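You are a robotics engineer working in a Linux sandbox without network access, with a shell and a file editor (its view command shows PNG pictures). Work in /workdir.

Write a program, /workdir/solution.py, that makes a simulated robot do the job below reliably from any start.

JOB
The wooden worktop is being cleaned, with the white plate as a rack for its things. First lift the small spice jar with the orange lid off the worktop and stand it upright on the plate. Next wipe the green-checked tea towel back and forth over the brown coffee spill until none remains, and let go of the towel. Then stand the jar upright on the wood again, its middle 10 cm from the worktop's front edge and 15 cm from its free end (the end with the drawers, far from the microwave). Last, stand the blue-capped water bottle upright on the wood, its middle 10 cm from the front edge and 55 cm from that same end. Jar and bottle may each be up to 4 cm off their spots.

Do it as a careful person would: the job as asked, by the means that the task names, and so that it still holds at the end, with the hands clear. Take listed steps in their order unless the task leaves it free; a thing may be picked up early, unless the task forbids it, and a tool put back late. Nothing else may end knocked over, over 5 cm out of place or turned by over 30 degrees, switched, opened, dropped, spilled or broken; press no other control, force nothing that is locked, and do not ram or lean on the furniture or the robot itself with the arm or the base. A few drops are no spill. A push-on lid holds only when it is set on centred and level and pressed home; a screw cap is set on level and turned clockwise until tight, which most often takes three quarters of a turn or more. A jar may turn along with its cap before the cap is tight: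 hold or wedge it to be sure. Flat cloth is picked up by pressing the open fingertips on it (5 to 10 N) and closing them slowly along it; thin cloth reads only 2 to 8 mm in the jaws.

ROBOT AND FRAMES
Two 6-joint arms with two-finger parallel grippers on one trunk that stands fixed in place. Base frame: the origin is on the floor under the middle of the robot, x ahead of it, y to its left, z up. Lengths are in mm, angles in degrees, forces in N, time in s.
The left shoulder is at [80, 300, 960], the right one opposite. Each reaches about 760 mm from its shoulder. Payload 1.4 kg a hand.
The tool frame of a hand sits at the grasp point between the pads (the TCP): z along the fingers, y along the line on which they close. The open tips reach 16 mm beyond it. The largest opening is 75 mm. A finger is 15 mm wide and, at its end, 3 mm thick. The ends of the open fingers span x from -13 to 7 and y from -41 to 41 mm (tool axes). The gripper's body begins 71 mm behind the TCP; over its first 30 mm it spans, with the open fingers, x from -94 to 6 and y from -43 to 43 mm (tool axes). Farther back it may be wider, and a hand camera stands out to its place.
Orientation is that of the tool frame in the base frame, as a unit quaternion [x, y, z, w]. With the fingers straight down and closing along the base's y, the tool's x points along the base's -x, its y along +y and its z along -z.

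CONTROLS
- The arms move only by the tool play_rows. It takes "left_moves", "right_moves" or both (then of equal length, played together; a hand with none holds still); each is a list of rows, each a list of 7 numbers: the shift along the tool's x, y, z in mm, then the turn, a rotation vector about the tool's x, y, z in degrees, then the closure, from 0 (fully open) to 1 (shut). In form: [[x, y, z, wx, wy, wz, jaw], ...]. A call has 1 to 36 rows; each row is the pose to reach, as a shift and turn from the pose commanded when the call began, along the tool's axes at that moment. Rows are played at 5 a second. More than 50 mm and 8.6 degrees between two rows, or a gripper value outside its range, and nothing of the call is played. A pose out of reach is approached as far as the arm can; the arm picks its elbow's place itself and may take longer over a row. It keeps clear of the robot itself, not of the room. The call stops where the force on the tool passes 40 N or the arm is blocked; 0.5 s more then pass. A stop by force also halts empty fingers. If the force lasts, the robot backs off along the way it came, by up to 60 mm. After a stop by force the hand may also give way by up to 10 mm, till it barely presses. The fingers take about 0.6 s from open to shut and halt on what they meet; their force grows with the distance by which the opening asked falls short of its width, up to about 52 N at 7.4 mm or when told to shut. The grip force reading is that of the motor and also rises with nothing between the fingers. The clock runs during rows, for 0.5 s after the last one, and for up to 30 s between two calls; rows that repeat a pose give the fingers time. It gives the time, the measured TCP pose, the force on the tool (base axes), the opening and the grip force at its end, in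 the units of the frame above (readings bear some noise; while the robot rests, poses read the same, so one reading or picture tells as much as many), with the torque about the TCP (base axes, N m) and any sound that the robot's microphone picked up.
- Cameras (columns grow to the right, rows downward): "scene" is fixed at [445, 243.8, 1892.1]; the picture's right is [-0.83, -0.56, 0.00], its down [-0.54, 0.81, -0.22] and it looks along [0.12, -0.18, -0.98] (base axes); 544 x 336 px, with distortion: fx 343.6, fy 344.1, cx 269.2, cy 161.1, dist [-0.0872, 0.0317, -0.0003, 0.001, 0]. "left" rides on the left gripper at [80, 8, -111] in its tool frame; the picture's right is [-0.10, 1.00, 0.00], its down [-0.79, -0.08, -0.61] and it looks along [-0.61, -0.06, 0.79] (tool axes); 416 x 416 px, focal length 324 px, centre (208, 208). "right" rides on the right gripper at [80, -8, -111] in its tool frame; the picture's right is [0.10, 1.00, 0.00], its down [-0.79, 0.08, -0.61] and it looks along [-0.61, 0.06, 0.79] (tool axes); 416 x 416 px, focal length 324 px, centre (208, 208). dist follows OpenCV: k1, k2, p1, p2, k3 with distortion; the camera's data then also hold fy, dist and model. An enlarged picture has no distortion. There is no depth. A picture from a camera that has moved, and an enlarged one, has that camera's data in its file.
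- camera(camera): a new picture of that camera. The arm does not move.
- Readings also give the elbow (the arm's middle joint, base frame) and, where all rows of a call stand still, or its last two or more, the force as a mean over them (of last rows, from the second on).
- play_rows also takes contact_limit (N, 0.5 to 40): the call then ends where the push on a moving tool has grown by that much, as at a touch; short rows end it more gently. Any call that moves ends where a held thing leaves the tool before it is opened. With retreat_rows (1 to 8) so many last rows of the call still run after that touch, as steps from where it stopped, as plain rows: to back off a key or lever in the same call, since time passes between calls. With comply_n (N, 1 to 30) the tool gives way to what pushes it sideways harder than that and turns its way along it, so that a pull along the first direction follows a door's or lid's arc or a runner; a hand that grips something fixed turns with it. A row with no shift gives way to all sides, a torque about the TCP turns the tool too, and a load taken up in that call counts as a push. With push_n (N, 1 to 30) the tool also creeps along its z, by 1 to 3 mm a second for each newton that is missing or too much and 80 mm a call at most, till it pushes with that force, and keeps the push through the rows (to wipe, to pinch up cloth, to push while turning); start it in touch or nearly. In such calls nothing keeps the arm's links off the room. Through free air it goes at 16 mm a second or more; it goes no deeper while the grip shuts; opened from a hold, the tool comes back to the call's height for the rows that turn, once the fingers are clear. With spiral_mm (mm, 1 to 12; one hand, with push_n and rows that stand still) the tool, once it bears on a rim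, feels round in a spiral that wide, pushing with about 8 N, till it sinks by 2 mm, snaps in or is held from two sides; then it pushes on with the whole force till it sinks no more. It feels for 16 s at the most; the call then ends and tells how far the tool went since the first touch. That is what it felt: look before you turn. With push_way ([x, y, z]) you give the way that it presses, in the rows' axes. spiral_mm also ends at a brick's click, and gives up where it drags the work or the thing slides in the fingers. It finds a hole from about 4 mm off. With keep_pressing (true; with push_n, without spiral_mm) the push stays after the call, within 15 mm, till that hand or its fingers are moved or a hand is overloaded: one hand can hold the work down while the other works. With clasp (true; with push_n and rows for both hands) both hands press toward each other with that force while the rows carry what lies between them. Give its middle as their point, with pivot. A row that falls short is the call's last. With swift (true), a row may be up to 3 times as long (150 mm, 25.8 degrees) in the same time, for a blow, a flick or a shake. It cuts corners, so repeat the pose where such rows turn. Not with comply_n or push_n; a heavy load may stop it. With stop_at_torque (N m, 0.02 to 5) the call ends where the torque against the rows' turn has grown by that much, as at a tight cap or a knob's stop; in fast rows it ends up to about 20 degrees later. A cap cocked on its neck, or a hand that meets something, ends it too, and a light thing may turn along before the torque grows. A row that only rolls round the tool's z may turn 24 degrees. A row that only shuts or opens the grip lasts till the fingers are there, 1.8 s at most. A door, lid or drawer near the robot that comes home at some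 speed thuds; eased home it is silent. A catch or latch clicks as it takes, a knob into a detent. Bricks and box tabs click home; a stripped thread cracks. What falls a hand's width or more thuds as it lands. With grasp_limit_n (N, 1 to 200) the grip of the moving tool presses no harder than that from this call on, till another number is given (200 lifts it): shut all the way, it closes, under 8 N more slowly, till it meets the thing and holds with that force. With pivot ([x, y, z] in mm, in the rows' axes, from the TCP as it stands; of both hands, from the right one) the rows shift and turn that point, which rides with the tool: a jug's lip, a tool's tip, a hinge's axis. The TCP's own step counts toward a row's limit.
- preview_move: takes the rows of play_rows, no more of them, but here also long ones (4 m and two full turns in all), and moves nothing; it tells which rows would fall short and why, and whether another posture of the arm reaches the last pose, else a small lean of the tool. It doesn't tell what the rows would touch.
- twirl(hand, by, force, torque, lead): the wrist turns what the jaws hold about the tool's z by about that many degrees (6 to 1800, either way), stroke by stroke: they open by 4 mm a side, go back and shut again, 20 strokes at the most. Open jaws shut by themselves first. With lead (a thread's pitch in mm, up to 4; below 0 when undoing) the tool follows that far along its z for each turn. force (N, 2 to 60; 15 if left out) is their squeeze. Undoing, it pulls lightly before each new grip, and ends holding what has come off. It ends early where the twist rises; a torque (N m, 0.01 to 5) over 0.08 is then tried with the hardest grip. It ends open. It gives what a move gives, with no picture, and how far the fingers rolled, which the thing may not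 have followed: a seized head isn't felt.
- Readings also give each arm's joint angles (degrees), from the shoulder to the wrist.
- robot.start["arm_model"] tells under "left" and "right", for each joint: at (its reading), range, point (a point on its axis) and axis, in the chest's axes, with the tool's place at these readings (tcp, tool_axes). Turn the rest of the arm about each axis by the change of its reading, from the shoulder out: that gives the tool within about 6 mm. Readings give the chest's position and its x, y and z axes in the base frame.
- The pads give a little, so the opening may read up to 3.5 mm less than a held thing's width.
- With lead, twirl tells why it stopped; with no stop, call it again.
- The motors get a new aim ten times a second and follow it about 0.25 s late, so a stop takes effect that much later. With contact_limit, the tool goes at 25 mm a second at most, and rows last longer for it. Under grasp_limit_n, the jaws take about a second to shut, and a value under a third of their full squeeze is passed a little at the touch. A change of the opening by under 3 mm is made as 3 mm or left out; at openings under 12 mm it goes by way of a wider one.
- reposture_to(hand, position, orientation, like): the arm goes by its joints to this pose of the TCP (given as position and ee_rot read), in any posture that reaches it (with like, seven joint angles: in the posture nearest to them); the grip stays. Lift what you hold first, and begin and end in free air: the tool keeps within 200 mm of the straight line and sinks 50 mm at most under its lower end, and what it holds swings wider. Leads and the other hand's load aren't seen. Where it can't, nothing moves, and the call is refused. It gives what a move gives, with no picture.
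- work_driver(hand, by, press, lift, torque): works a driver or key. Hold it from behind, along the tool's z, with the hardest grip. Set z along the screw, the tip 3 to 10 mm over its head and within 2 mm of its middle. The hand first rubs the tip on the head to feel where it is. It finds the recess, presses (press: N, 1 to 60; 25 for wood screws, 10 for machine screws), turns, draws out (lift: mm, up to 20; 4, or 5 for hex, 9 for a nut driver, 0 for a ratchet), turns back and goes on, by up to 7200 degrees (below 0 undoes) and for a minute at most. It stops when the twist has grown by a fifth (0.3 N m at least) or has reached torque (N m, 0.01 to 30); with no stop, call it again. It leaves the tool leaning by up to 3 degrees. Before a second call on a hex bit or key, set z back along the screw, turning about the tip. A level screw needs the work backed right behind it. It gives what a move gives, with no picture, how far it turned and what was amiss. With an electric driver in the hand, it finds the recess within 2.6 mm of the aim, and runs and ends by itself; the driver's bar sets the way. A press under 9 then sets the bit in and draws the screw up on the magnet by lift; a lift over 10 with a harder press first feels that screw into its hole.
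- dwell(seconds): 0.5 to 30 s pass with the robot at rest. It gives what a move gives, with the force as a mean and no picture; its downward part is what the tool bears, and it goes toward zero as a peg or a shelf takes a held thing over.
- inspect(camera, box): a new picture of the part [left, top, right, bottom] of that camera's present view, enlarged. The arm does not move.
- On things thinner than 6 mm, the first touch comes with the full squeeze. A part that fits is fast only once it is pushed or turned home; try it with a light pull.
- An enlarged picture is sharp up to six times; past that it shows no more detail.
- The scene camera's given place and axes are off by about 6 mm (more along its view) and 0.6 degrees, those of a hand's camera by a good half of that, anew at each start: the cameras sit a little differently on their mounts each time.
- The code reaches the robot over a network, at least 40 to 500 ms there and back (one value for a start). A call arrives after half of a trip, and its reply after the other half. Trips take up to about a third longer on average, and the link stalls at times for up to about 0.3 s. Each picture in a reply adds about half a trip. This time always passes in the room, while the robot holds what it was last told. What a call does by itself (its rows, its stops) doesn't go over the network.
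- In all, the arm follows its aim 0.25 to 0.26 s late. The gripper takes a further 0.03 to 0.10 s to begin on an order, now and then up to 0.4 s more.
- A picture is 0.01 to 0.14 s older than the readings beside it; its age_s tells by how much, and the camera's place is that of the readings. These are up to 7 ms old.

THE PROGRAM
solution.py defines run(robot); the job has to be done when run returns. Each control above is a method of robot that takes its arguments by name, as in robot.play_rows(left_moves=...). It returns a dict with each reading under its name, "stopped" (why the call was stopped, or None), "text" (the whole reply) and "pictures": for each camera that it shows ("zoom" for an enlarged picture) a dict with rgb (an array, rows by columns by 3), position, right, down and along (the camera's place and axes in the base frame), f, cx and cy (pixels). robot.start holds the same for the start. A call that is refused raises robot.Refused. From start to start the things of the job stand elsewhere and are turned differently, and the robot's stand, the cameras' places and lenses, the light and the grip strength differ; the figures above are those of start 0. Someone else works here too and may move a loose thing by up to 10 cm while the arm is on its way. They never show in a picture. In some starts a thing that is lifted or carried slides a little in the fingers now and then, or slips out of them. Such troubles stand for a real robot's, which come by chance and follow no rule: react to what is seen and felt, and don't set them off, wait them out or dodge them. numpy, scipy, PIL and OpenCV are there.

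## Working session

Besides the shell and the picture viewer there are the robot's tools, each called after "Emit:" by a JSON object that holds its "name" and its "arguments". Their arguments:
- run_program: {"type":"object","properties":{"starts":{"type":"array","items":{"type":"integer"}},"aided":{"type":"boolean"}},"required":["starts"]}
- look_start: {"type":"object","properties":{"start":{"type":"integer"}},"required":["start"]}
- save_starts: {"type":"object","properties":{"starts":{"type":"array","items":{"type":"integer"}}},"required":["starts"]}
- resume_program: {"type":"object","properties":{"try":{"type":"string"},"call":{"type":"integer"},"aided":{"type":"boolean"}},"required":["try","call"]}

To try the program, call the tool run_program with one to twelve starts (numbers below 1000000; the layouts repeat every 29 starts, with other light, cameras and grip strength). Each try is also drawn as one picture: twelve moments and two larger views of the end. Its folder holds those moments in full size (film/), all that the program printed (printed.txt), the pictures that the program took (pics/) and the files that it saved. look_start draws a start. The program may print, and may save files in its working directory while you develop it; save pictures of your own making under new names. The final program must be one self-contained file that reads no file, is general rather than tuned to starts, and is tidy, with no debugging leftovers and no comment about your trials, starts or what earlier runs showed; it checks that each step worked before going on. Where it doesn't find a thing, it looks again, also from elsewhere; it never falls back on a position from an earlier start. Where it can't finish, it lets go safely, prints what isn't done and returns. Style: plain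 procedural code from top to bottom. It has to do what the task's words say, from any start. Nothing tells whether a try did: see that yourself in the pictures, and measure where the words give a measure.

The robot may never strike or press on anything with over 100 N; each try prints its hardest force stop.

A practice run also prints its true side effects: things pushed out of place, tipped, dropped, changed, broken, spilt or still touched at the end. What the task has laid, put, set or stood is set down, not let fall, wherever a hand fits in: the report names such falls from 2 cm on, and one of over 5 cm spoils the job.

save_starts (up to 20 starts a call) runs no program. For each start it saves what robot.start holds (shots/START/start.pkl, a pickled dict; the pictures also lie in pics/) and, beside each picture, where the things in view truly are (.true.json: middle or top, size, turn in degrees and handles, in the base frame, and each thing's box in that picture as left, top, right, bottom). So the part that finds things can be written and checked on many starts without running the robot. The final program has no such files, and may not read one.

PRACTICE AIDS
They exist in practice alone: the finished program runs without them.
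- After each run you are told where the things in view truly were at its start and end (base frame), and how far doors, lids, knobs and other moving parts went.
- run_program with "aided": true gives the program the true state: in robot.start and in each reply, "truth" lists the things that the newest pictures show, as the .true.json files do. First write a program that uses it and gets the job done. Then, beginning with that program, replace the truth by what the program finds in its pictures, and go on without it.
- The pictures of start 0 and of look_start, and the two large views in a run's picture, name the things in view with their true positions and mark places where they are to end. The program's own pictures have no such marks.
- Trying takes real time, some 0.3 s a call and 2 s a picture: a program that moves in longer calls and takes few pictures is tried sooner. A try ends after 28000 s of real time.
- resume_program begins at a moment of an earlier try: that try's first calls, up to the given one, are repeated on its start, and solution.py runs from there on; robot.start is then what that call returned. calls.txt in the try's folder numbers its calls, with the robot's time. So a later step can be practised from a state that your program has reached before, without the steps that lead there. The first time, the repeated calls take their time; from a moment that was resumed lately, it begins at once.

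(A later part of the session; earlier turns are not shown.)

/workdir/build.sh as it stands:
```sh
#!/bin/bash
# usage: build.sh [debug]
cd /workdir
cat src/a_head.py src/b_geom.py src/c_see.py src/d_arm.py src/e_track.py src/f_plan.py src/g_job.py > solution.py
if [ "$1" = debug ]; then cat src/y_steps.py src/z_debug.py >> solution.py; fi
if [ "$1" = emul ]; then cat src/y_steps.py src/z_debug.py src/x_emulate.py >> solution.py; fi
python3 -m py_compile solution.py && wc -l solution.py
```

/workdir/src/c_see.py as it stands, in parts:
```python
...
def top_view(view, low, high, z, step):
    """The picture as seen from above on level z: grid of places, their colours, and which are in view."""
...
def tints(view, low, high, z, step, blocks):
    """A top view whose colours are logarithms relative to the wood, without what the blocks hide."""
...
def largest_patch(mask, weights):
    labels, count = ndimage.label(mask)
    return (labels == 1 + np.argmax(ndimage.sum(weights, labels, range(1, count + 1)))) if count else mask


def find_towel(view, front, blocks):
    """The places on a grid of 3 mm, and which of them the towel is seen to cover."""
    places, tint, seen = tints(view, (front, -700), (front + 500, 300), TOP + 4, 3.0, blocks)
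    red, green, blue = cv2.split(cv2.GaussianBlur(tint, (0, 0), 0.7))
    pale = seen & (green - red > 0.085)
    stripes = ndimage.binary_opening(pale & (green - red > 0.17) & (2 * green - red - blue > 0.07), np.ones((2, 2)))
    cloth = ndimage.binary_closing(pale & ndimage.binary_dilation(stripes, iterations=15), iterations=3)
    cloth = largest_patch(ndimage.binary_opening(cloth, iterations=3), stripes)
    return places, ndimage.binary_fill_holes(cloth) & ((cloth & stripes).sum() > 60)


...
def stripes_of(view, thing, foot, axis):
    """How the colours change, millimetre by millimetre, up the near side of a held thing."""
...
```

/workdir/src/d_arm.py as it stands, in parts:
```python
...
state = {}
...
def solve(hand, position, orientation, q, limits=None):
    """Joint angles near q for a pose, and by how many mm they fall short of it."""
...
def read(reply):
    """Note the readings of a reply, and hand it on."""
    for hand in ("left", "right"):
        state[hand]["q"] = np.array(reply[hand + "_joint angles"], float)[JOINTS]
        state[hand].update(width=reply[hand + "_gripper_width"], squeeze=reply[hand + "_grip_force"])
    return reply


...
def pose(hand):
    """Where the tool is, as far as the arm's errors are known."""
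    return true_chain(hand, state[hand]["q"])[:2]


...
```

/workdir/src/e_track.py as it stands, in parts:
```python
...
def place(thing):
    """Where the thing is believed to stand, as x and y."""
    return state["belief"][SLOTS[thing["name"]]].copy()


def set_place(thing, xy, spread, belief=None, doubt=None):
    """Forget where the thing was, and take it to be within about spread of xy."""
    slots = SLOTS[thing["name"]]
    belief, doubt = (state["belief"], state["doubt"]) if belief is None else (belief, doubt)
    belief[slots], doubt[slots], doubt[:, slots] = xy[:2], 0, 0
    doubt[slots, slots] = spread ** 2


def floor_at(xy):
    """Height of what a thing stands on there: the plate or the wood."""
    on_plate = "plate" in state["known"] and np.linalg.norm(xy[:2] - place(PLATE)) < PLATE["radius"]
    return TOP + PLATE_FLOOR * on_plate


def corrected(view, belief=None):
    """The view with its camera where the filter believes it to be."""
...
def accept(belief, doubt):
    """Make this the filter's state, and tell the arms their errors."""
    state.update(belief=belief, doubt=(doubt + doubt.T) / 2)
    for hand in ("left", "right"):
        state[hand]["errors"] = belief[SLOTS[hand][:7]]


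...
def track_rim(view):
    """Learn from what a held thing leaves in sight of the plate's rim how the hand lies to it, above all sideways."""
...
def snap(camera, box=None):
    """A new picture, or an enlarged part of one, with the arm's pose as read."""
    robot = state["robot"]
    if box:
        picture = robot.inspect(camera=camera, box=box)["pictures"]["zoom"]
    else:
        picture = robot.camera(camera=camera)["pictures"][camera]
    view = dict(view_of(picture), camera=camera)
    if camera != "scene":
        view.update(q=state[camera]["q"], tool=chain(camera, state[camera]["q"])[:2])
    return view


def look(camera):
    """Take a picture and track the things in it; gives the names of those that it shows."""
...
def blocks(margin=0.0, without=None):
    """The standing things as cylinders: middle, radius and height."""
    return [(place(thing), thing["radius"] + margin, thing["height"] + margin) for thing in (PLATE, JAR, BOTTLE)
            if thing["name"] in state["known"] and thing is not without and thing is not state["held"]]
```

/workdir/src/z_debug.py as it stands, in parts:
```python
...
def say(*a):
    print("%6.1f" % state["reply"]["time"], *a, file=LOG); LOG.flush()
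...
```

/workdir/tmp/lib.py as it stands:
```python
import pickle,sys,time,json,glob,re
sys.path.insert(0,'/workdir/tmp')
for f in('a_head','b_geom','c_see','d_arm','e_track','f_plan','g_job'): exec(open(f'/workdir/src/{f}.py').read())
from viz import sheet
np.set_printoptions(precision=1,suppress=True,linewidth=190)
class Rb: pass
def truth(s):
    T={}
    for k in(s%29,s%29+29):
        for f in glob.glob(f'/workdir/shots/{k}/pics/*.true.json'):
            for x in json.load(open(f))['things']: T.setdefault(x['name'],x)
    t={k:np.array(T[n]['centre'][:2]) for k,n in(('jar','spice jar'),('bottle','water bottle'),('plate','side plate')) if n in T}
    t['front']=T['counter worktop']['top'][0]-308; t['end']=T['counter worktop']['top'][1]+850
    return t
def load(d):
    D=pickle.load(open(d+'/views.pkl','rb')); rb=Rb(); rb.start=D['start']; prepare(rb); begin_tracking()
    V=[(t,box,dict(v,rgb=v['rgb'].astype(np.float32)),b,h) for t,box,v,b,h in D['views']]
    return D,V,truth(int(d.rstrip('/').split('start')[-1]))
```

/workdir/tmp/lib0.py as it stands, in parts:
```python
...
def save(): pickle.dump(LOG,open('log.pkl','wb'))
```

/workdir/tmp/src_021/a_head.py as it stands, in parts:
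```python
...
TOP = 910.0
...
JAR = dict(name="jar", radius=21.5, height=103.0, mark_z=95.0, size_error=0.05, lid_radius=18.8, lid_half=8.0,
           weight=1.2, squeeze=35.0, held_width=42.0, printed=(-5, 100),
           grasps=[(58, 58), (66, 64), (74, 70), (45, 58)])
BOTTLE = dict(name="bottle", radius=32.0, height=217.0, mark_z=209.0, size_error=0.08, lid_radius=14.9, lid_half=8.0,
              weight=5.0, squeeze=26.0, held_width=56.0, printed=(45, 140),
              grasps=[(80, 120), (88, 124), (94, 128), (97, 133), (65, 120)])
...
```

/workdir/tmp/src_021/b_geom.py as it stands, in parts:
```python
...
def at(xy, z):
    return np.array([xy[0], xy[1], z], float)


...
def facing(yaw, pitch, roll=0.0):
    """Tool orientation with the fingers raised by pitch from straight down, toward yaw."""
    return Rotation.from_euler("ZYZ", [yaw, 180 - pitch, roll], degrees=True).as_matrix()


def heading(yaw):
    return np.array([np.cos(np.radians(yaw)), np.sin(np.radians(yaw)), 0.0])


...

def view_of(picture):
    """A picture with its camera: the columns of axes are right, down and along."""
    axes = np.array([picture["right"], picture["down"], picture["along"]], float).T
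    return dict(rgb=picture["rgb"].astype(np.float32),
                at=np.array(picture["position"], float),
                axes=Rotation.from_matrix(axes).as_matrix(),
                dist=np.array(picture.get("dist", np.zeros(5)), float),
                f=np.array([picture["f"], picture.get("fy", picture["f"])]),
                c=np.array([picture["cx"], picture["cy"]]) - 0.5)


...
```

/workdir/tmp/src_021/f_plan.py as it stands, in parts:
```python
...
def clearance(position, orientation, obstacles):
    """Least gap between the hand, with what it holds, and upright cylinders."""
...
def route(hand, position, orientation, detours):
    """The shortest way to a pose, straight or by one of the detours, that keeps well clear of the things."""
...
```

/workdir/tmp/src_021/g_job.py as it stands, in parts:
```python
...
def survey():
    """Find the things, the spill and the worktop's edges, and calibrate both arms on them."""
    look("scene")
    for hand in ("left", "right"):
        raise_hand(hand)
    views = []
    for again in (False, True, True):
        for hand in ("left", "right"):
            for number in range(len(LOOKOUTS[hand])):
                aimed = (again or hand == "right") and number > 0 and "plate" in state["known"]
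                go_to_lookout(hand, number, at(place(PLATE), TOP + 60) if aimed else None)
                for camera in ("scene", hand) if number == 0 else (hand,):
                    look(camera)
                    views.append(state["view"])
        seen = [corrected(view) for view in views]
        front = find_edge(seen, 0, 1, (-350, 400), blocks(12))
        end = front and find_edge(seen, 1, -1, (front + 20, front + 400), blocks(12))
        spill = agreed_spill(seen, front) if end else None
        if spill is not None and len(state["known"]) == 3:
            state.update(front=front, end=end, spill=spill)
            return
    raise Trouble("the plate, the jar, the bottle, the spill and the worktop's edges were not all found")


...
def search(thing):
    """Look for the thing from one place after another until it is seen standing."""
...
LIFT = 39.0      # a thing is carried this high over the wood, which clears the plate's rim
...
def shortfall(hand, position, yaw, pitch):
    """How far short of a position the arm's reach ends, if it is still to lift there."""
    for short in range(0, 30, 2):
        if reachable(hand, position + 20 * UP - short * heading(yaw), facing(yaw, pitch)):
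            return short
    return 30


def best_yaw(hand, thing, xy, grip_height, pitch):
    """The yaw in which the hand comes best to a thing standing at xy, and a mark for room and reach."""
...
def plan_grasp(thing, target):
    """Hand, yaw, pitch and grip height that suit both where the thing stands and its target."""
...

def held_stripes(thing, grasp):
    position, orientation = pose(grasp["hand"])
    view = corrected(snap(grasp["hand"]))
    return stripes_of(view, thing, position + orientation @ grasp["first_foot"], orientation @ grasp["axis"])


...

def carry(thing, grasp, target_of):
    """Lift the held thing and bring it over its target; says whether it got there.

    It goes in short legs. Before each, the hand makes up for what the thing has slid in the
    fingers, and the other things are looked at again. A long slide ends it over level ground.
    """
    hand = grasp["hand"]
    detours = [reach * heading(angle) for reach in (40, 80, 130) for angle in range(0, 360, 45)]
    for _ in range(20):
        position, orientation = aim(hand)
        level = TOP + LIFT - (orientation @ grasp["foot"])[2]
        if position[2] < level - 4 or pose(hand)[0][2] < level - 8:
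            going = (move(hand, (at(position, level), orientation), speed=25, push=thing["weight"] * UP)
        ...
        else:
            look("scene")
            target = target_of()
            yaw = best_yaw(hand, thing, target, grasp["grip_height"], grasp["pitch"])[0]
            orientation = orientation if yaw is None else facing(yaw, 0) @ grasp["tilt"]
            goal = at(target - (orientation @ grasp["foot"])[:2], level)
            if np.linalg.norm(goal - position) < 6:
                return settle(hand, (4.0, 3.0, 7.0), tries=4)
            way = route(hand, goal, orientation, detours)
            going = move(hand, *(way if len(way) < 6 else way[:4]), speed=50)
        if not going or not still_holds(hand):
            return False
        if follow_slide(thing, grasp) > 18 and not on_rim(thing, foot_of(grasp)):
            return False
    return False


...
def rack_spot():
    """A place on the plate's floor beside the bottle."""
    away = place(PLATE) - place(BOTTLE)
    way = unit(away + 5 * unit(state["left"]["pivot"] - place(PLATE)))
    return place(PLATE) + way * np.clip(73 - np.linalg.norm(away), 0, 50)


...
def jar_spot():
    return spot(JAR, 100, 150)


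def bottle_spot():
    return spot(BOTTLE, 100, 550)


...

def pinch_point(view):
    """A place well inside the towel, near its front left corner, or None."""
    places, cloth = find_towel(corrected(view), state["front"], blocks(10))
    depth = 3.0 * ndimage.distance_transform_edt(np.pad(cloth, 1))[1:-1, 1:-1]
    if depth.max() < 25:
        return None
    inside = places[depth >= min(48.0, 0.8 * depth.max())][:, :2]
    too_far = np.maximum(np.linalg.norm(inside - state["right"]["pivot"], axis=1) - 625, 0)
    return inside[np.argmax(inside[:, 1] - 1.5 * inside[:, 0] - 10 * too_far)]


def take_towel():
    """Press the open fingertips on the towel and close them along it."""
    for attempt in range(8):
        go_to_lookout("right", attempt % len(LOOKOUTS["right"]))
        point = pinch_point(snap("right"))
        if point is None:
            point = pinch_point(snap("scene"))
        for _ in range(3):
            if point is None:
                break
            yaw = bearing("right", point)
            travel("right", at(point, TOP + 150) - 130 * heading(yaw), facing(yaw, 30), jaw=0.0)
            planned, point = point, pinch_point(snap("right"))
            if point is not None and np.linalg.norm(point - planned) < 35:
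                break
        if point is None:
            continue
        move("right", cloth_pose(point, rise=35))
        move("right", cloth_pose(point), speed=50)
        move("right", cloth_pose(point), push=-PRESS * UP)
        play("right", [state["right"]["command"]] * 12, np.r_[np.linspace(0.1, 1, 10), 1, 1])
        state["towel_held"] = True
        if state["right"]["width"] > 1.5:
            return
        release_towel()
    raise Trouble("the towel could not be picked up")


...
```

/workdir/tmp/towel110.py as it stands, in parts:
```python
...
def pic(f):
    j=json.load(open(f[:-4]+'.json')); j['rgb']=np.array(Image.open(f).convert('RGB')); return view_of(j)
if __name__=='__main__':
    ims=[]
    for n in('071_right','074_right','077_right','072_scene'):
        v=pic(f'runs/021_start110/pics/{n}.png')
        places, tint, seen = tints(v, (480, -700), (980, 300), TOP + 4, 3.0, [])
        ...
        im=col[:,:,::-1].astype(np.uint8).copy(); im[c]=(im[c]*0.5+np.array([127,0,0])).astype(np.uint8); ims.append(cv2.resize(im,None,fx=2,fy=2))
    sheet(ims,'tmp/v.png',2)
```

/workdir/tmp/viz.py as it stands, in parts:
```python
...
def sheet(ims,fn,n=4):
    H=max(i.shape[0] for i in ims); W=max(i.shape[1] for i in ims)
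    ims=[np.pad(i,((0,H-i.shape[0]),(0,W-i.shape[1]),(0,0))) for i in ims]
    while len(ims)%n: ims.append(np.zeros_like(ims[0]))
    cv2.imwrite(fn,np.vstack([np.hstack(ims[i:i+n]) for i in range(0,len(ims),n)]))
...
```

```bash
cd /workdir && sed -i "s/^    V=\[(t,box,dict(v,rgb=v\['rgb'\].astype(np.float32)),b,h) for/    V=[(t,box,dict(v,rgb=v['rgb'].astype(np.float32)),b if len(b)==38 else np.insert(b,[6,18],0),h) for/" tmp/lib.py && grep -n "V=" tmp/lib.py && cat > tmp/towelstat.py <<'EOF'
exec(open('tmp/lib.py').read())
from PIL import Image
def towel_truth(s):
    for k in (s%29,s%29+29):
        for f in glob.glob(f'shots/{k}/pics/*.true.json'):
            for x in json.load(open(f))['things']:
                if 'towel' in x['name']: return x
rows=[]
for d in sorted(glob.glob('runs/01[4-9]_*')+glob.glob('runs/022_*')):
    try: D,V,T=load(d)
    except Exception as e: continue
    s=int(d.split('start')[-1]); tw=towel_truth(s); c=np.array(tw['centre'][:2])
    lg=open(d+'/log.txt').read(); m=re.search(r'([\d.]+) < take_towel',lg)
    if not m: continue
    t1=float(m.group(1)); t0=float(re.search(r'([\d.]+) > take_towel',lg).group(1))
    for t,box,v,b,h in V:
        if box or not (t0<=t<=t1 or (v['camera']=='scene' and t<1)): continue
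        state['belief']=b; cv=corrected(v)
        places,tint,seen=tints(cv,(T['front'],-700),(T['front']+500,300),TOP+4,3.0,[])
        r,g,bl=cv2.split(cv2.GaussianBlur(tint,(0,0),0.7))
        M=(np.linalg.norm(places[...,:2]-c,axis=-1)<60)&seen
        if M.sum()<200: continue
        rows.append([s,v['camera']=='scene',*np.percentile((g-r)[M],[10,50,75,90]),*np.percentile((2*g-r-bl)[M],[10,50,75,90])])
rows=np.array(rows); np.save('tmp/towelstat.npy',rows)
np.set_printoptions(precision=3)
for sc in (0,1):
    R=rows[rows[:,1]==sc]; print(len(R)); print(np.percentile(R[:,2:],[0,3,10,50,90,100],axis=0))
print(rows[np.argsort(rows[:,8])[:8]])
EOF
python3 tmp/towelstat.py; python3 tmp/towel110.py
```

```text
17:    V=[(t,box,dict(v,rgb=v['rgb'].astype(np.float32)),b if len(b)==38 else np.insert(b,[6,18],0),h) for t,box,v,b,h in D['views']]
142
[[ 0.035  0.072  0.074  0.086 -0.162 -0.158 -0.148 -0.124]
 [ 0.1    0.121  0.122  0.136 -0.117 -0.081 -0.046 -0.02 ]
 [ 0.127  0.146  0.167  0.185 -0.023  0.003  0.028  0.053]
 [ 0.135  0.157  0.177  0.198 -0.014  0.008  0.038  0.064]
 [ 0.152  0.166  0.184  0.207 -0.009  0.013  0.045  0.073]
 [ 0.193  0.21   0.219  0.223  0.037  0.047  0.053  0.084]]
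65
[[ 0.123  0.161  0.172  0.178 -0.041 -0.008  0.007  0.017]
 [ 0.147  0.169  0.189  0.206 -0.033 -0.001  0.024  0.049]
 [ 0.149  0.172  0.19   0.21  -0.026  0.007  0.032  0.06 ]
 [ 0.156  0.177  0.194  0.227 -0.019  0.012  0.042  0.084]
 [ 0.165  0.183  0.199  0.236 -0.015  0.017  0.047  0.095]
 [ 0.176  0.188  0.201  0.241 -0.007  0.025  0.049  0.105]]
[[74.     0.     0.074  0.075  0.076  0.087 -0.162 -0.158 -0.148 -0.124]
 [74.     0.     0.035  0.072  0.074  0.086 -0.143 -0.093 -0.073 -0.043]
 [36.     0.     0.117  0.12   0.121  0.134 -0.126 -0.098 -0.061 -0.029]
 [74.     0.     0.095  0.105  0.105  0.119 -0.123 -0.082 -0.052 -0.028]
 [74.     0.     0.125  0.127  0.127  0.141 -0.111 -0.095 -0.048 -0.021]
 [74.     0.     0.086  0.109  0.109  0.127 -0.119 -0.075 -0.042 -0.016]
 [74.     0.     0.069  0.126  0.134  0.144 -0.077 -0.039 -0.011  0.016]
 [32.     0.     0.124  0.139  0.164  0.19  -0.059 -0.037  0.005  0.04 ]]
071_right towel warmth [0.09, 0.1, 0.13] wood [0.41, 0.45, 0.58] g-r towel [0.148, 0.166, 0.194] wood [-0.081, -0.003, 0.017]
074_right towel warmth [0.08, 0.1, 0.13] wood [0.4, 0.44, 0.69] g-r towel [0.138, 0.158, 0.186] wood [-0.122, -0.007, 0.011]
077_right towel warmth [0.1, 0.13, 0.15] wood [0.4, 0.44, 0.48] g-r towel [0.136, 0.148, 0.189] wood [-0.021, -0.003, 0.018]
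072_scene towel warmth [0.12, 0.14, 0.16] wood [0.46, 0.49, 0.53] g-r towel [0.153, 0.176, 0.227] wood [-0.024, -0.004, 0.016]
```

```bash
cd /workdir && cat > tmp/towelmap.py <<'EOF'
exec(open('tmp/towel110.py').read().split("if __name__")[0])
ims=[]
def add(v,front,name):
    places,tint,seen=tints(v,(front,-700),(front+500,300),TOP+4,3.0,[])
    r,g,b=cv2.split(cv2.GaussianBlur(tint,(0,0),0.7))
    _,col,_=top_view(v,(front,-700),(front+500,300),TOP+4,3.0)
    G=np.clip((2*g-r-b+0.05)/0.15,0,1)*seen*(g-r>0.085)
    _,c=find_towel(v,front,[])
    im=col[:,:,::-1].astype(np.uint8).copy(); cs,_=cv2.findContours(c.astype(np.uint8),cv2.RETR_LIST,cv2.CHAIN_APPROX_NONE); cv2.drawContours(im,cs,-1,(0,0,255),1)
    cv2.putText(im,name,(2,12),0,.4,(255,0,0),1)
    ims.append(np.vstack([im,cv2.applyColorMap((G*255).astype(np.uint8),cv2.COLORMAP_JET)]))
for n in('071_right','074_right','072_scene'): add(pic(f'runs/021_start110/pics/{n}.png'),480,n)
for d in sys.argv[1:]:
    D,V,T=load(d); lg=open(d+'/log.txt').read(); t1=float(re.search(r'([\d.]+) < take_towel',lg).group(1)); t0=float(re.search(r'([\d.]+) > take_towel',lg).group(1))
    for t,box,v,b,h in [x for x in V if t0<=x[0]<=t1][:3]:
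        state['belief']=b; add(corrected(v),T['front'],d[-6:]+v['camera'])
sheet(ims,'tmp/v.png',4)
EOF
python3 tmp/towelmap.py $(ls -d runs/01[6-9]_start74 runs/01[6-9]_start36 runs/01[6-9]_start32) runs/019_start104
```

```text
(no output)
```

View /workdir/tmp/v.png

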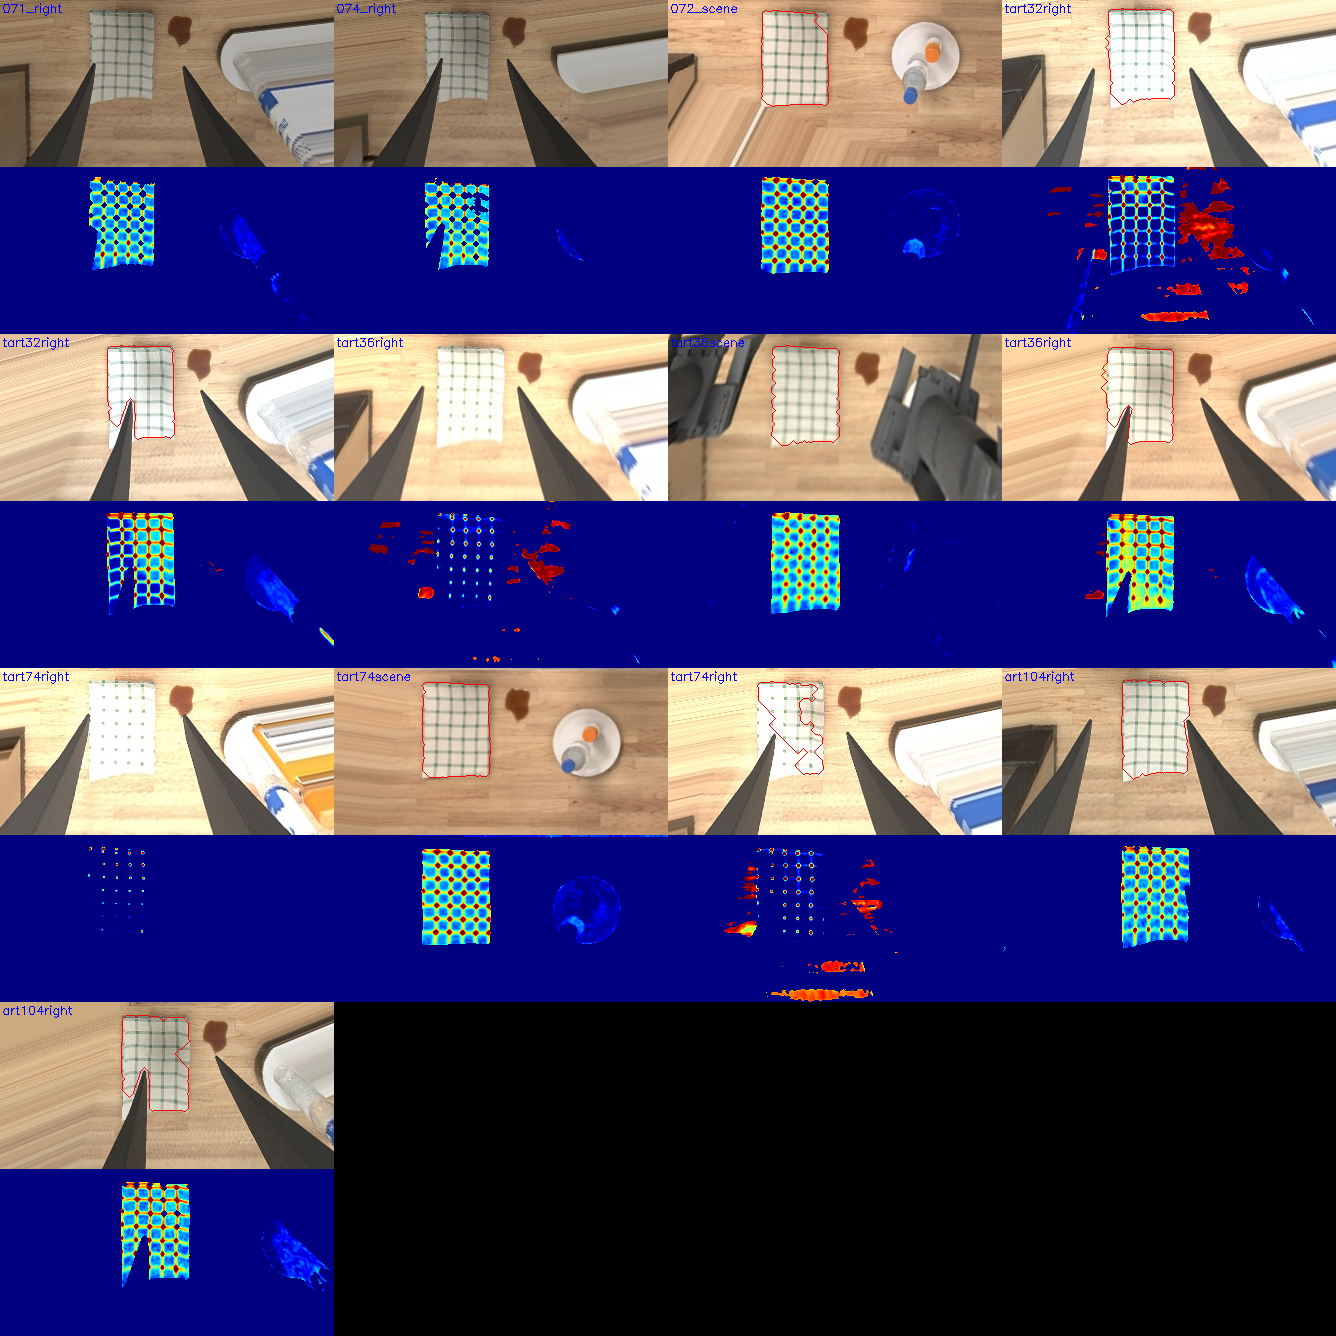

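```bash
cd /workdir && cat > tmp/expo.py <<'EOF'
import glob,numpy as np,cv2,re
out={}
for d in sorted(glob.glob('runs/01[2-9]_*')+glob.glob('runs/021_*')):
    s=int(d.split('start')[-1])
    for cam in ('left','right','scene'):
        fs=sorted(glob.glob(f'{d}/pics/*_{cam}.png'))[1:]
        if len(fs)<3 or (s,cam) in out: continue
        fs=fs[::max(1,len(fs)//8)]
        ims=[cv2.imread(f).max(2) for f in fs]
        out[s,cam]=(np.array([np.percentile(i,85) for i in ims]), np.array([np.percentile(i[-60:,100:-100],[50,95]) for i in ims]))
for cam in ('left','right','scene'):
    ks=sorted([k for k in out if k[1]==cam],key=lambda k:np.median(out[k][0]))
    print(cam,len(ks),np.percentile([np.median(out[k][0]) for k in ks],[0,5,25,50,75,95,100]))
    for k in ks[:4]+ks[len(ks)//2:len(ks)//2+1]+ks[-2:]: print('  ',k[0],out[k][0].astype(int),'body',np.median(out[k][1],0).astype(int))
EOF
python3 tmp/expo.py
```

```text
left 82 [173.    190.575 217.    228.    240.5   254.    255.   ]
   117 [184 190 163 173 164 174 179 172 171] body [ 38 125]
   10 [202 176 181 206 202 182 203 175 181] body [ 41 129]
   38 [210 206 185 208 186 179 175 172 165] body [ 37 170]
   105 [197 190 185 196 182 187 187 180 168] body [41 86]
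   6 [253 228 222 254 235 224 218 226 240] body [ 50 160]
   48 [255 255 255 255 255 255 255 255 255] body [ 72 255]
   51 [255 234 255 255 255 242 234 255 255] body [ 67 174]
right 82 [163.   207.1  225.25 236.5  247.   255.   255.  ]
   110 [153 160 164 169 146 163 162 172 174] body [39 60]
   7 [193 177 199 185 198 183 216 190 190] body [ 47 196]
   49 [188 214 201 203 204 195 231 228] body [49 89]
   10 [216 207 190 218 213 190 189 193 206] body [ 40 183]
   23 [252 222 254 219 229 235 237 225 238 242 225 252 239] body [ 59 248]
   115 [255 255 255 255 255 255 255 255 255 255 255 255 255] body [ 73 253]
   116 [230 255 255 243 255 237 255 247 255 255 255 255 255] body [ 60 255]
scene 82 [197.   201.05 214.   223.   233.   246.95 255.  ]
   47 [197 198 197 197 197 197 197 197 197] body [174 235]
   49 [199 198 198 198 196 198 197 196 196] body [119 232]
   34 [204 200 199 199 199 199 199 196 197] body [116 176]
   19 [204 202 203 201 200 202 200 198 199] body [139 187]
   26 [227 223 224 223 224 222 225 224 222 222 223] body [170 255]
   2 [255 254 254 254 252 254 254 252 252 254 253 253 253] body [179 253]
   111 [255 255 255 255 255 255 255 255 255 255 255] body [122 255]
```

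```bash
cd /workdir && cat > tmp/toweleval.py <<'EOF'
exec(open('tmp/towel110.py').read().split("if __name__")[0])
import os
def towel_truth(s):
    for k in (s%29,s%29+29):
        for f in glob.glob(f'shots/{k}/pics/*.true.json'):
            for x in json.load(open(f))['things']:
                if 'towel' in x['name']: return x
if not os.path.exists('tmp/towelviews.pkl'):
    items=[]
    for d in sorted(glob.glob('runs/01[4-9]_*')+glob.glob('runs/022_*')):
        try: D,V,T=load(d)
        except Exception as e: continue
        s=int(d.split('start')[-1]); lg=open(d+'/log.txt').read(); m=re.search(r'([\d.]+) < take_towel',lg)
        if not m: continue
        t1=float(m.group(1)); t0=float(re.search(r'([\d.]+) > take_towel',lg).group(1))
        for t,box,v,b,h in V:
            if box or not (t0<=t<=t1 or (v['camera']=='scene' and t<1)): continue
            state['belief']=b; state['known']={'jar','bottle','plate'}; cv=corrected(v); cv['rgb']=cv['rgb'].astype(np.uint8)
            items.append((s,cv,T['front'],blocks(10) if t>1 else [(T['plate'],110,30),(T['bottle'],42,227),(T['jar'],32,113)]))
    T=truth(110)
    for n in('071_right','074_right','077_right','072_scene'):
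        v=pic(f'runs/021_start110/pics/{n}.png'); v['camera']=n[4:]; items.append((110,v,480,[(T['plate'],110,30),(T['bottle'],42,227)]))
    pickle.dump(items,open('tmp/towelviews.pkl','wb'))
items=pickle.load(open('tmp/towelviews.pkl','rb'))
print(towel_truth(110))
def new_towel(view, front, blocks, P=0.18, G=0.05, N=40):
    places, tint, seen = tints(view, (front, -700), (front + 500, 300), TOP + 4, 3.0, blocks)
    red, green, blue = cv2.split(cv2.GaussianBlur(tint, (0, 0), 0.7))
    pale = seen & (blue - red > P)
    stripes = ndimage.binary_opening(pale & (2 * green - red - blue > G), np.ones((2, 2)))
    cloth = ndimage.binary_closing(pale & ndimage.binary_dilation(stripes, iterations=15), iterations=3)
    cloth = largest_patch(ndimage.binary_opening(cloth, iterations=3), stripes)
    return places, ndimage.binary_fill_holes(cloth) & ((cloth & stripes).sum() > N)
def ev(f,gain,dim=1.0):
    R=[]
    for s,v,front,bl in items:
        rgb=v['rgb'].astype(np.float32)*dim
        if gain: rgb=np.minimum(rgb*np.clip(215/np.percentile(rgb.max(2),85),1,1.4),255)
        v=dict(v,rgb=rgb); places,c=f(v,front,bl); tw=towel_truth(s)
        _,_,seen=tints(v,(front,-700),(front+500,300),TOP+4,3.0,bl)
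        a=np.radians(tw['yaw']); d=(places[...,:2]-tw['centre'][:2])@np.array([[np.cos(a),-np.sin(a)],[np.sin(a),np.cos(a)]])
        h=np.array(tw['size'][:2])/2
        inside=(abs(d)<h-12).all(-1)&seen; outside=(abs(d)>h+20).any(-1)
        if inside.sum()>500: R.append((s,v['camera']=='scene',(c&inside).sum()/inside.sum(),(c&outside).sum()))
    R=np.array(R); return 'n %d cover<.5: %s  <.9: %d  false>50: %s'%(len(R),R[R[:,2]<.5,0].astype(int).tolist(),(R[:,2]<.9).sum(),R[R[:,3]>50][:,[0,3]].astype(int).tolist())
print('old',ev(find_towel,False)); print('old+gain',ev(find_towel,True))
for P,G,N in ((0.18,0.05,40),(0.18,0.04,40),(0.15,0.04,25),(0.18,0.03,25),(0.2,0.04,25)):
    print(P,G,N,ev(lambda *a:new_towel(*a,P,G,N),True),flush=True)
EOF
time python3 tmp/toweleval.py
```

```text
{'name': 'tea towel', 'centre': [660.0, -334.0, 913.0], 'corners': [[801.0, -234.0, 911.0], [523.0, -235.0, 911.0], [519.0, -436.0, 911.0], [798.0, -433.0, 911.0]], 'top_z': 924.0, 'own_corners': [[519.0, -436.0, 911.0], [525.0, -434.0, 913.0], [525.0, -434.0, 915.0], [521.0, -427.0, 917.0]], 'lies_open': 0.26, 'box': [352, 156, 476, 293]}Traceback (most recent call last):
  File "/workdir/tmp/toweleval.py", line 46, in <module>
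    print('old',ev(find_towel,False)); print('old+gain',ev(find_towel,True))
                ~~^^^^^^^^^^^^^^^^^^
  File "/workdir/tmp/toweleval.py", line 41, in ev
    a=np.radians(tw['yaw']); d=(places[...,:2]-tw['centre'][:2])@np.array([[np.cos(a),-np.sin(a)],[np.sin(a),np.cos(a)]])
                 ~~^^^^^^^
KeyError: 'yaw'

real	0m7.483s
user	0m3.295s
sys	0m3.306s
```

```bash
cd /workdir && python3 - <<'EOF'
s=open('tmp/toweleval.py').read()
a=s.index("        a=np.radians(tw['yaw'])"); b=s.index("        if inside.sum()>500")
s=s[:a]+"""        m=np.zeros(c.shape,np.uint8); cv2.fillPoly(m,[np.round((np.array(tw['corners'])[:,:2]-[front,-700])/3)[:,::-1].astype(np.int32)],1)
        inside=(ndimage.distance_transform_edt(np.pad(m,1))[1:-1,1:-1]>4)&seen; outside=ndimage.distance_transform_edt(1-m)>8
"""+s[b:]
open('tmp/toweleval.py','w').write(s)
EOF
time python3 tmp/toweleval.py | tail -n +2
```

```text
old n 211 cover<.5: [21, 36, 39, 74, 74, 110, 110, 110]  <.9: 20  false>50: [[50, 125], [74, 82], [101, 144]]
old+gain n 211 cover<.5: [21, 36, 39, 74, 74]  <.9: 13  false>50: [[50, 125], [74, 82], [101, 147]]
0.18 0.05 40 n 211 cover<.5: [36, 39, 74]  <.9: 7  false>50: [[50, 82], [101, 92]]
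0.18 0.04 40 n 211 cover<.5: [39, 74]  <.9: 7  false>50: [[50, 82], [101, 92]]
0.15 0.04 25 n 211 cover<.5: [39, 74]  <.9: 7  false>50: [[43, 59], [50, 114], [101, 129]]
0.18 0.03 25 n 211 cover<.5: [39, 74]  <.9: 7  false>50: [[50, 82], [101, 92]]
0.2 0.04 25 n 211 cover<.5: [39, 74]  <.9: 8  false>50: [[50, 71], [101, 62]]
real	2m17.499s
user	2m8.226s
sys	0m7.270s
```

```bash
cd /workdir && python3 - <<'EOF'
def sub(path, pairs):
    s=open(path).read()
    for a,b in pairs:
        assert s.count(a)==1,(path,a,s.count(a))
        s=s.replace(a,b)
    open(path,'w').write(s)
sub('src/c_see.py',[
('''    pale = seen & (green - red > 0.085)
    stripes = ndimage.binary_opening(pale & (green - red > 0.17) & (2 * green - red - blue > 0.07), np.ones((2, 2)))
''','''    pale = seen & (blue - red > 0.18)
    stripes = ndimage.binary_opening(pale & (2 * green - red - blue > 0.04), np.ones((2, 2)))
'''),
('(cloth & stripes).sum() > 60','(cloth & stripes).sum() > 40')])
EOF
cat > tmp/towelfalse.py <<'EOF'
exec(open('tmp/toweleval.py').read().split("if not os.path")[0])
R=[];ims=[]
for d in sorted(glob.glob('runs/01[4-9]_*')+glob.glob('runs/022_*')):
    try: D,V,T=load(d)
    except Exception as e: continue
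    s=int(d.split('start')[-1]); lg=open(d+'/log.txt').read(); m=re.search(r'([\d.]+) < survey',lg)
    if not m: continue
    t1=float(m.group(1)); tw=towel_truth(s); front=T['front']
    b=[x[3] for x in V if x[0]>t1][0]
    for t,box,v,_,h in V:
        if box or t>t1: continue
        state['belief']=b; state['known']={'jar','bottle','plate'}; v=corrected(v)
        v['rgb']=np.minimum(v['rgb']*np.clip(215/np.percentile(v['rgb'].max(2),85),1,1.4),255)
        places,c=find_towel(v,front,blocks(10))
        m=np.zeros(c.shape,np.uint8); cv2.fillPoly(m,[np.round((np.array(tw['corners'])[:,:2]-[front,-700])/3)[:,::-1].astype(np.int32)],1)
        outside=ndimage.distance_transform_edt(1-m)>12
        R.append((c&outside).sum())
        if R[-1]>150:
            print(s,t,v['camera'],R[-1],(c&~outside).sum())
            _,col,_=top_view(v,(front,-700),(front+500,300),TOP+4,3.0); im=col[:,:,::-1].astype(np.uint8).copy(); cs,_=cv2.findContours(c.astype(np.uint8),cv2.RETR_LIST,cv2.CHAIN_APPROX_NONE); cv2.drawContours(im,cs,-1,(0,0,255),1); cv2.putText(im,'%d %s'%(s,v['camera']),(2,12),0,.4,(255,0,0),1); ims.append(im)
print(len(R),len(ims))
if ims: sheet(ims[:20],'tmp/v.png',4)
EOF
time python3 tmp/towelfalse.py | tail -30
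```

```text
27 12.7 left 188 2349
819 1
real	0m49.832s
user	0m44.967s
sys	0m3.320s
```

```bash
cd /workdir && cat > tmp/sub.py <<'EOF'
def sub(path, pairs):
    s=open(path).read()
    for a,b in pairs:
        assert s.count(a)==1,(path,a,s.count(a))
        s=s.replace(a,b)
    open(path,'w').write(s)
EOF
python3 - <<'EOF'
exec(open('tmp/sub.py').read())
sub('src/b_geom.py',[
('def view_of(picture):','def view_of(picture, gain=1.0):'),
('rgb=picture["rgb"].astype(np.float32),','rgb=np.minimum(gain * picture["rgb"], 255).astype(np.float32),')])
sub('src/e_track.py',[
('''    """A new picture, or an enlarged part of one, with the arm's pose as read."""''',
 '''    """A new picture, brightened if it is dim, or an enlarged part of one, with the arm's pose as read."""'''),
('''        picture = robot.inspect(camera=camera, box=box)["pictures"]["zoom"]
''','''        view = view_of(robot.inspect(camera=camera, box=box)["pictures"]["zoom"])
'''),
('''    view = dict(view_of(picture), camera=camera)
''','''        view = view_of(picture, np.clip(215 / (np.percentile(picture["rgb"].max(2), 85) + 1), 1.0, 1.4))
    view["camera"] = camera
''')])
sub('src/g_job.py',[
('''def held_stripes(thing, grasp):
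    position, orientation = pose(grasp["hand"])
    view = corrected(snap(grasp["hand"]))
    return stripes_of(view, thing,''','''def held_stripes(thing, grasp):
    position, orientation = pose(grasp["hand"])
    view = state["view"] = snap(grasp["hand"])
    return stripes_of(corrected(view), thing,'''),
('''def carry(thing, grasp, target_of):''','''def over_worktop(thing, xy):
    """Whether the thing's foot is well inside the worktop's edges there."""
    return min(xy[0] - state["front"], state["end"] - xy[1]) > thing["radius"] + 15


def carry(thing, grasp, target_of):'''),
('''    It goes in short legs. Before each, the hand makes up for what the thing has slid in the
    fingers, and the other things are looked at again. A long slide ends it over level ground.''',
'''    It goes in short legs, never out past the worktop's edges. Before each, the hand makes up for what the thing
    has slid in the fingers, and the other things are looked at again. A long slide ends it over level ground.'''),
('''            look("scene")
            target = target_of()''','''            track_rim(state["view"])
            look("scene")
            target = target_of()'''),
('''            way = route(hand, goal, orientation, detours)
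''','''            inside = [detour for detour in detours if over_worktop(thing, (position + goal) / 2 + detour)]
            way = route(hand, goal, orientation, inside)
'''),
('''def pinch_point(view):
    """A place well inside the towel, near its front left corner, or None."""
    places, cloth = find_towel(corrected(view), state["front"], blocks(10))
    depth = 3.0 * ndimage.distance_transform_edt(np.pad(cloth, 1))[1:-1, 1:-1]
    if depth.max() < 25:
        return None
    inside = places[depth >= min(48.0, 0.8 * depth.max())][:, :2]
    too_far = np.maximum(np.linalg.norm(inside - state["right"]["pivot"], axis=1) - 625, 0)
    return inside[np.argmax(inside[:, 1] - 1.5 * inside[:, 0] - 10 * too_far)]
''','''def pinch_point():
    """Look for a place well inside the towel, near its front left corner; None if the towel is not seen."""
    for camera in ("right", "scene"):
        places, cloth = find_towel(corrected(snap(camera)), state["front"], blocks(10))
        depth = 3.0 * ndimage.distance_transform_edt(np.pad(cloth, 1))[1:-1, 1:-1]
        if depth.max() >= 25:
            inside = places[depth >= min(48.0, 0.8 * depth.max())][:, :2]
            too_far = np.maximum(np.linalg.norm(inside - state["right"]["pivot"], axis=1) - 625, 0)
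            return inside[np.argmax(inside[:, 1] - 1.5 * inside[:, 0] - 10 * too_far)]
    return None
'''),
('''        point = pinch_point(snap("right"))
        if point is None:
            point = pinch_point(snap("scene"))
''','''        point = pinch_point()
'''),
('planned, point = point, pinch_point(snap("right"))','planned, point = point, pinch_point()'),
])
EOF
cat > tmp/plans.py <<'EOF'
exec(open('tmp/lib.py').read())
seen={}
for d in sorted(glob.glob('runs/01[3-9]_*')+glob.glob('runs/02[25-9]_*')+glob.glob('runs/03*')):
    if glob.glob(d+'/views.pkl'): seen[int(d.split('start')[-1])%29]=d
seed=np.array([0.0, 25.0, 80.0, 20.0, 90.0, 0.0])
for L in map(int,sys.argv[1:]) if sys.argv[1:] else sorted(seen):
    d=seen[L]; D,V,T=load(d); lg=open(d+'/log.txt').read(); t1=float(re.search(r'([\d.]+) < pick_up',lg).group(1))
    b=[x[3] for x in V if x[0]<=t1][-1]
    accept(b.copy(),state['doubt']); state['known']={'jar','bottle','plate'}; state.update(front=T['front'],end=T['end'])
    out='%2d d3 %5.1f %5.1f'%(L,b[3],b[16])
    def show(thing,target):
        try: g=plan_grasp(thing,target)
        except Trouble: return ' NONE',None
        o=' | %s p%d'%(g['hand'][0],g['pitch'])
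        for xy in (place(thing),target):
            yaw=best_yaw(g['hand'],thing,xy,g['grip_height'],g['pitch'])[0]; m=at(xy,floor_at(xy)+g['grip_height'])
            o+=' sh%2d e%3.0f'%(shortfall(g['hand'],m,yaw,g['pitch']),solve(g['hand'],m,facing(yaw,g['pitch']),seed)[0][2])
        return o,g
    o,g=show(JAR,rack_spot()); out+=o
    # route
    hand=g['hand']; p0=at(place(JAR),TOP+LIFT+g['grip_height']); state[hand]['aim']=solve(hand,p0,facing(g['yaw'],g['pitch']),seed)[0]; tg=rack_spot(); state['held']=JAR
    detours = [reach * heading(angle) for reach in (40, 80, 130) for angle in range(0, 360, 45)]
    goal=at(tg,p0[2]); O=facing(best_yaw(hand,JAR,tg,g['grip_height'],g['pitch'])[0],g['pitch'])
    for ds in (detours,[x for x in detours if over_worktop(JAR,(p0+goal)/2+x)]):
        w=route(hand,goal,O,ds); out+=' gap%3.0f edge%4.0f'%(min(clearance(p,r,blocks()) for p,r in w),min(p[0] for p,r in w)-T['front'])
    state['held']=None; set_place(JAR,jar_spot(),1); out+=show(BOTTLE,bottle_spot())[0]
    print(out,flush=True)
EOF
time python3 tmp/plans.py
```

```text
 0 d3   0.1   2.9 | l p66 sh 0 e108 sh 0 e 46 gap 19 edge  77 gap 19 edge  77 | l p94 sh 0 e 34 sh 0 e 83
 1 d3   3.2   1.6 | l p58 sh 0 e106 sh 0 e 81 gap 19 edge  67 gap 19 edge  67 | l p80 sh 0 e 76 sh 0 e 76
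 2 d3   2.3   2.4 | l p58 sh 0 e101 sh 0 e 50 gap 18 edge 137 gap 18 edge 137 | l p80 sh 0 e 44 sh 0 e 98
 3 d3  -0.5  -2.3 | l p58 sh 0 e107 sh 0 e 68 gap 19 edge  95 gap 19 edge  95 | l p80 sh 0 e 63 sh 0 e 86
 4 d3  -1.4   0.6 | l p58 sh 0 e103 sh 0 e 47 gap 19 edge  57 gap 19 edge  57 | l p80 sh 0 e 36 sh 0 e 66
 5 d3  -4.3  -0.9 | l p58 sh 0 e106 sh 0 e112 gap 19 edge  22 gap 19 edge  40 | l p80 sh 0 e109 sh 0 e 90
 6 d3   3.0   0.1 | l p66 sh 0 e 82 sh 0 e 42 gap 19 edge 172 gap 19 edge 172 | l p97 sh 8 e 19 sh 0 e 87
 7 d3   0.2   2.3 | l p58 sh 0 e110 sh 0 e 53 gap 19 edge  39 gap 19 edge  39 | l p80 sh 0 e 45 sh 0 e 69
 8 d3   3.3  -0.8 | l p58 sh 0 e100 sh 0 e 52 gap 19 edge  90 gap 19 edge  90 | l p80 sh 0 e 39 sh 0 e 76
 9 d3  -2.4  -1.8 | l p66 sh 0 e 90 sh 0 e 39 gap 19 edge 130 gap 19 edge 130 | l p94 sh 0 e 27 sh 0 e 78
10 d3   1.4  -0.1 | l p58 sh 0 e111 sh 0 e 52 gap 19 edge  86 gap 19 edge  86 | l p80 sh 0 e 43 sh 0 e 77
11 d3   0.4   1.2 | l p58 sh 0 e105 sh 0 e 86 gap 19 edge 104 gap 19 edge 104 | l p80 sh 0 e 81 sh 0 e 87
12 d3   0.0   0.1 | l p58 sh 0 e 96 sh 0 e 98 gap 19 edge  22 gap 19 edge  46 | l p80 sh 0 e 94 sh 0 e 70
13 d3  -1.8  -0.9 | l p58 sh 0 e101 sh 0 e 44 gap 19 edge  47 gap 19 edge  47 | l p80 sh 0 e 28 sh 0 e 51
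14 d3   4.5   1.6 | l p58 sh 0 e126 sh 0 e 77 gap 19 edge  42 gap 19 edge  42 | l p80 sh 0 e 76 sh 0 e 99
15 d3   3.7  -0.8 | l p58 sh 0 e112 sh 0 e 80 gap 18 edge  48 gap 18 edge  48 | l p80 sh 0 e 78 sh 0 e 84
16 d3  -1.2   3.8 | l p66 sh 0 e 98 sh 0 e 45 gap 19 edge  98 gap 19 edge  98 | l p94 sh 0 e 31 sh 0 e 70
17 d3   1.7  -2.4 | l p58 sh 0 e113 sh 0 e 65 gap 19 edge  41 gap 19 edge  41 | l p80 sh 0 e 63 sh 0 e 82
18 d3  -2.7  -0.7 | l p58 sh 0 e 85 sh 0 e 72 gap 19 edge 148 gap 19 edge 148 | l p80 sh 0 e 66 sh 0 e 71
19 d3   2.0  -0.8 | l p58 sh 0 e105 sh 0 e 63 gap 19 edge  67 gap 19 edge  67 | l p80 sh 0 e 57 sh 0 e 73
20 d3   1.0   1.6 | l p58 sh 0 e118 sh 0 e 52 gap 19 edge  64 gap 19 edge  64 | l p80 sh 0 e 48 sh 0 e 94
21 d3  -0.5   1.6 | l p58 sh 0 e 65 sh 0 e 59 gap 19 edge 118 gap 19 edge 118 | l p80 sh 0 e 52 sh 0 e 69
22 d3   1.8   1.3 | l p58 sh 0 e110 sh 0 e 59 gap 19 edge  93 gap 19 edge  93 | l p80 sh 0 e 53 sh 0 e 88
23 d3   1.7  -0.3 | l p58 sh 0 e 82 sh 0 e 83 gap 19 edge 114 gap 19 edge 114 | l p80 sh 0 e 77 sh 0 e 75
24 d3   2.7   2.9 | l p58 sh 0 e108 sh 0 e114 gap 19 edge  32 gap 19 edge  42 | l p80 sh 0 e111 sh 0 e 90
25 d3   0.7   1.9 | l p66 sh 0 e109 sh 0 e 55 gap 19 edge  83 gap 19 edge  83 | l p88 sh 0 e 39 sh 0 e 88
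26 d3   1.0   3.0 | l p58 sh 0 e100 sh 0 e 94 gap 19 edge  82 gap 19 edge  82 | l p80 sh 0 e 93 sh 0 e 96
27 d3   5.9   2.6 | l p66 sh 0 e109 sh 0 e 48 gap 19 edge 131 gap 19 edge 131 | l p97 sh 2 e 31 sh 0 e 93
28 d3   0.2   0.6 | l p58 sh 0 e104 sh 0 e104 gap 19 edge  36 gap 19 edge  46 | l p80 sh 0 e100 sh 0 e 74
real	0m14.998s
user	0m13.601s
sys	0m1.171s
```

```bash
cd /workdir && python3 - <<'EOF'
import glob,json,numpy as np
for f in sorted(glob.glob('runs/021_start111/pics/*_left.json'))[4:22]:
    j=json.load(open(f)); R=np.array([j['right'],j['down'],j['along']]).T
    Rt=np.array([[-0.10,1,0],[-0.79,-0.08,-0.61],[-0.61,-0.06,0.79]]).T
    print(f[-13:-5], (np.array(j['position'])-R@Rt.T@[80,8,-111]).round())
EOF
cat >> src/z_debug.py <<'EOF'
_track_rim = track_rim
def track_rim(view):
    hand = view["camera"]; p = pose(hand)[0]; _track_rim(view)
    say("   rim", pose(hand)[0] - p, state[hand]["errors"], "e", view["q"][2])
EOF
./build.sh debug
```

```text
014_left [ 376.  146. 1174.]
024_left [ 376.  146. 1174.]
028_left [ 401.  279. 1032.]
031_left [ 467.  275. 1011.]
033_left [516. 271. 995.]
035_left [517. 270. 996.]
039_left [574. 264. 982.]
042_left [ 571.  264. 1018.]
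045_left [ 520.  212. 1019.]
048_left [ 496.  156. 1026.]
052_left [ 493.  157. 1049.]
055_left [ 455.  196. 1045.]
072_left [ 355.  231. 1035.]
076_left [ 377.  151. 1158.]
079_left [ 386.  365. 1143.]
082_left [ 353.  403. 1126.]
085_left [ 336.  304. 1144.]
097_left [ 370.  147. 1174.]
1404 solution.py
```

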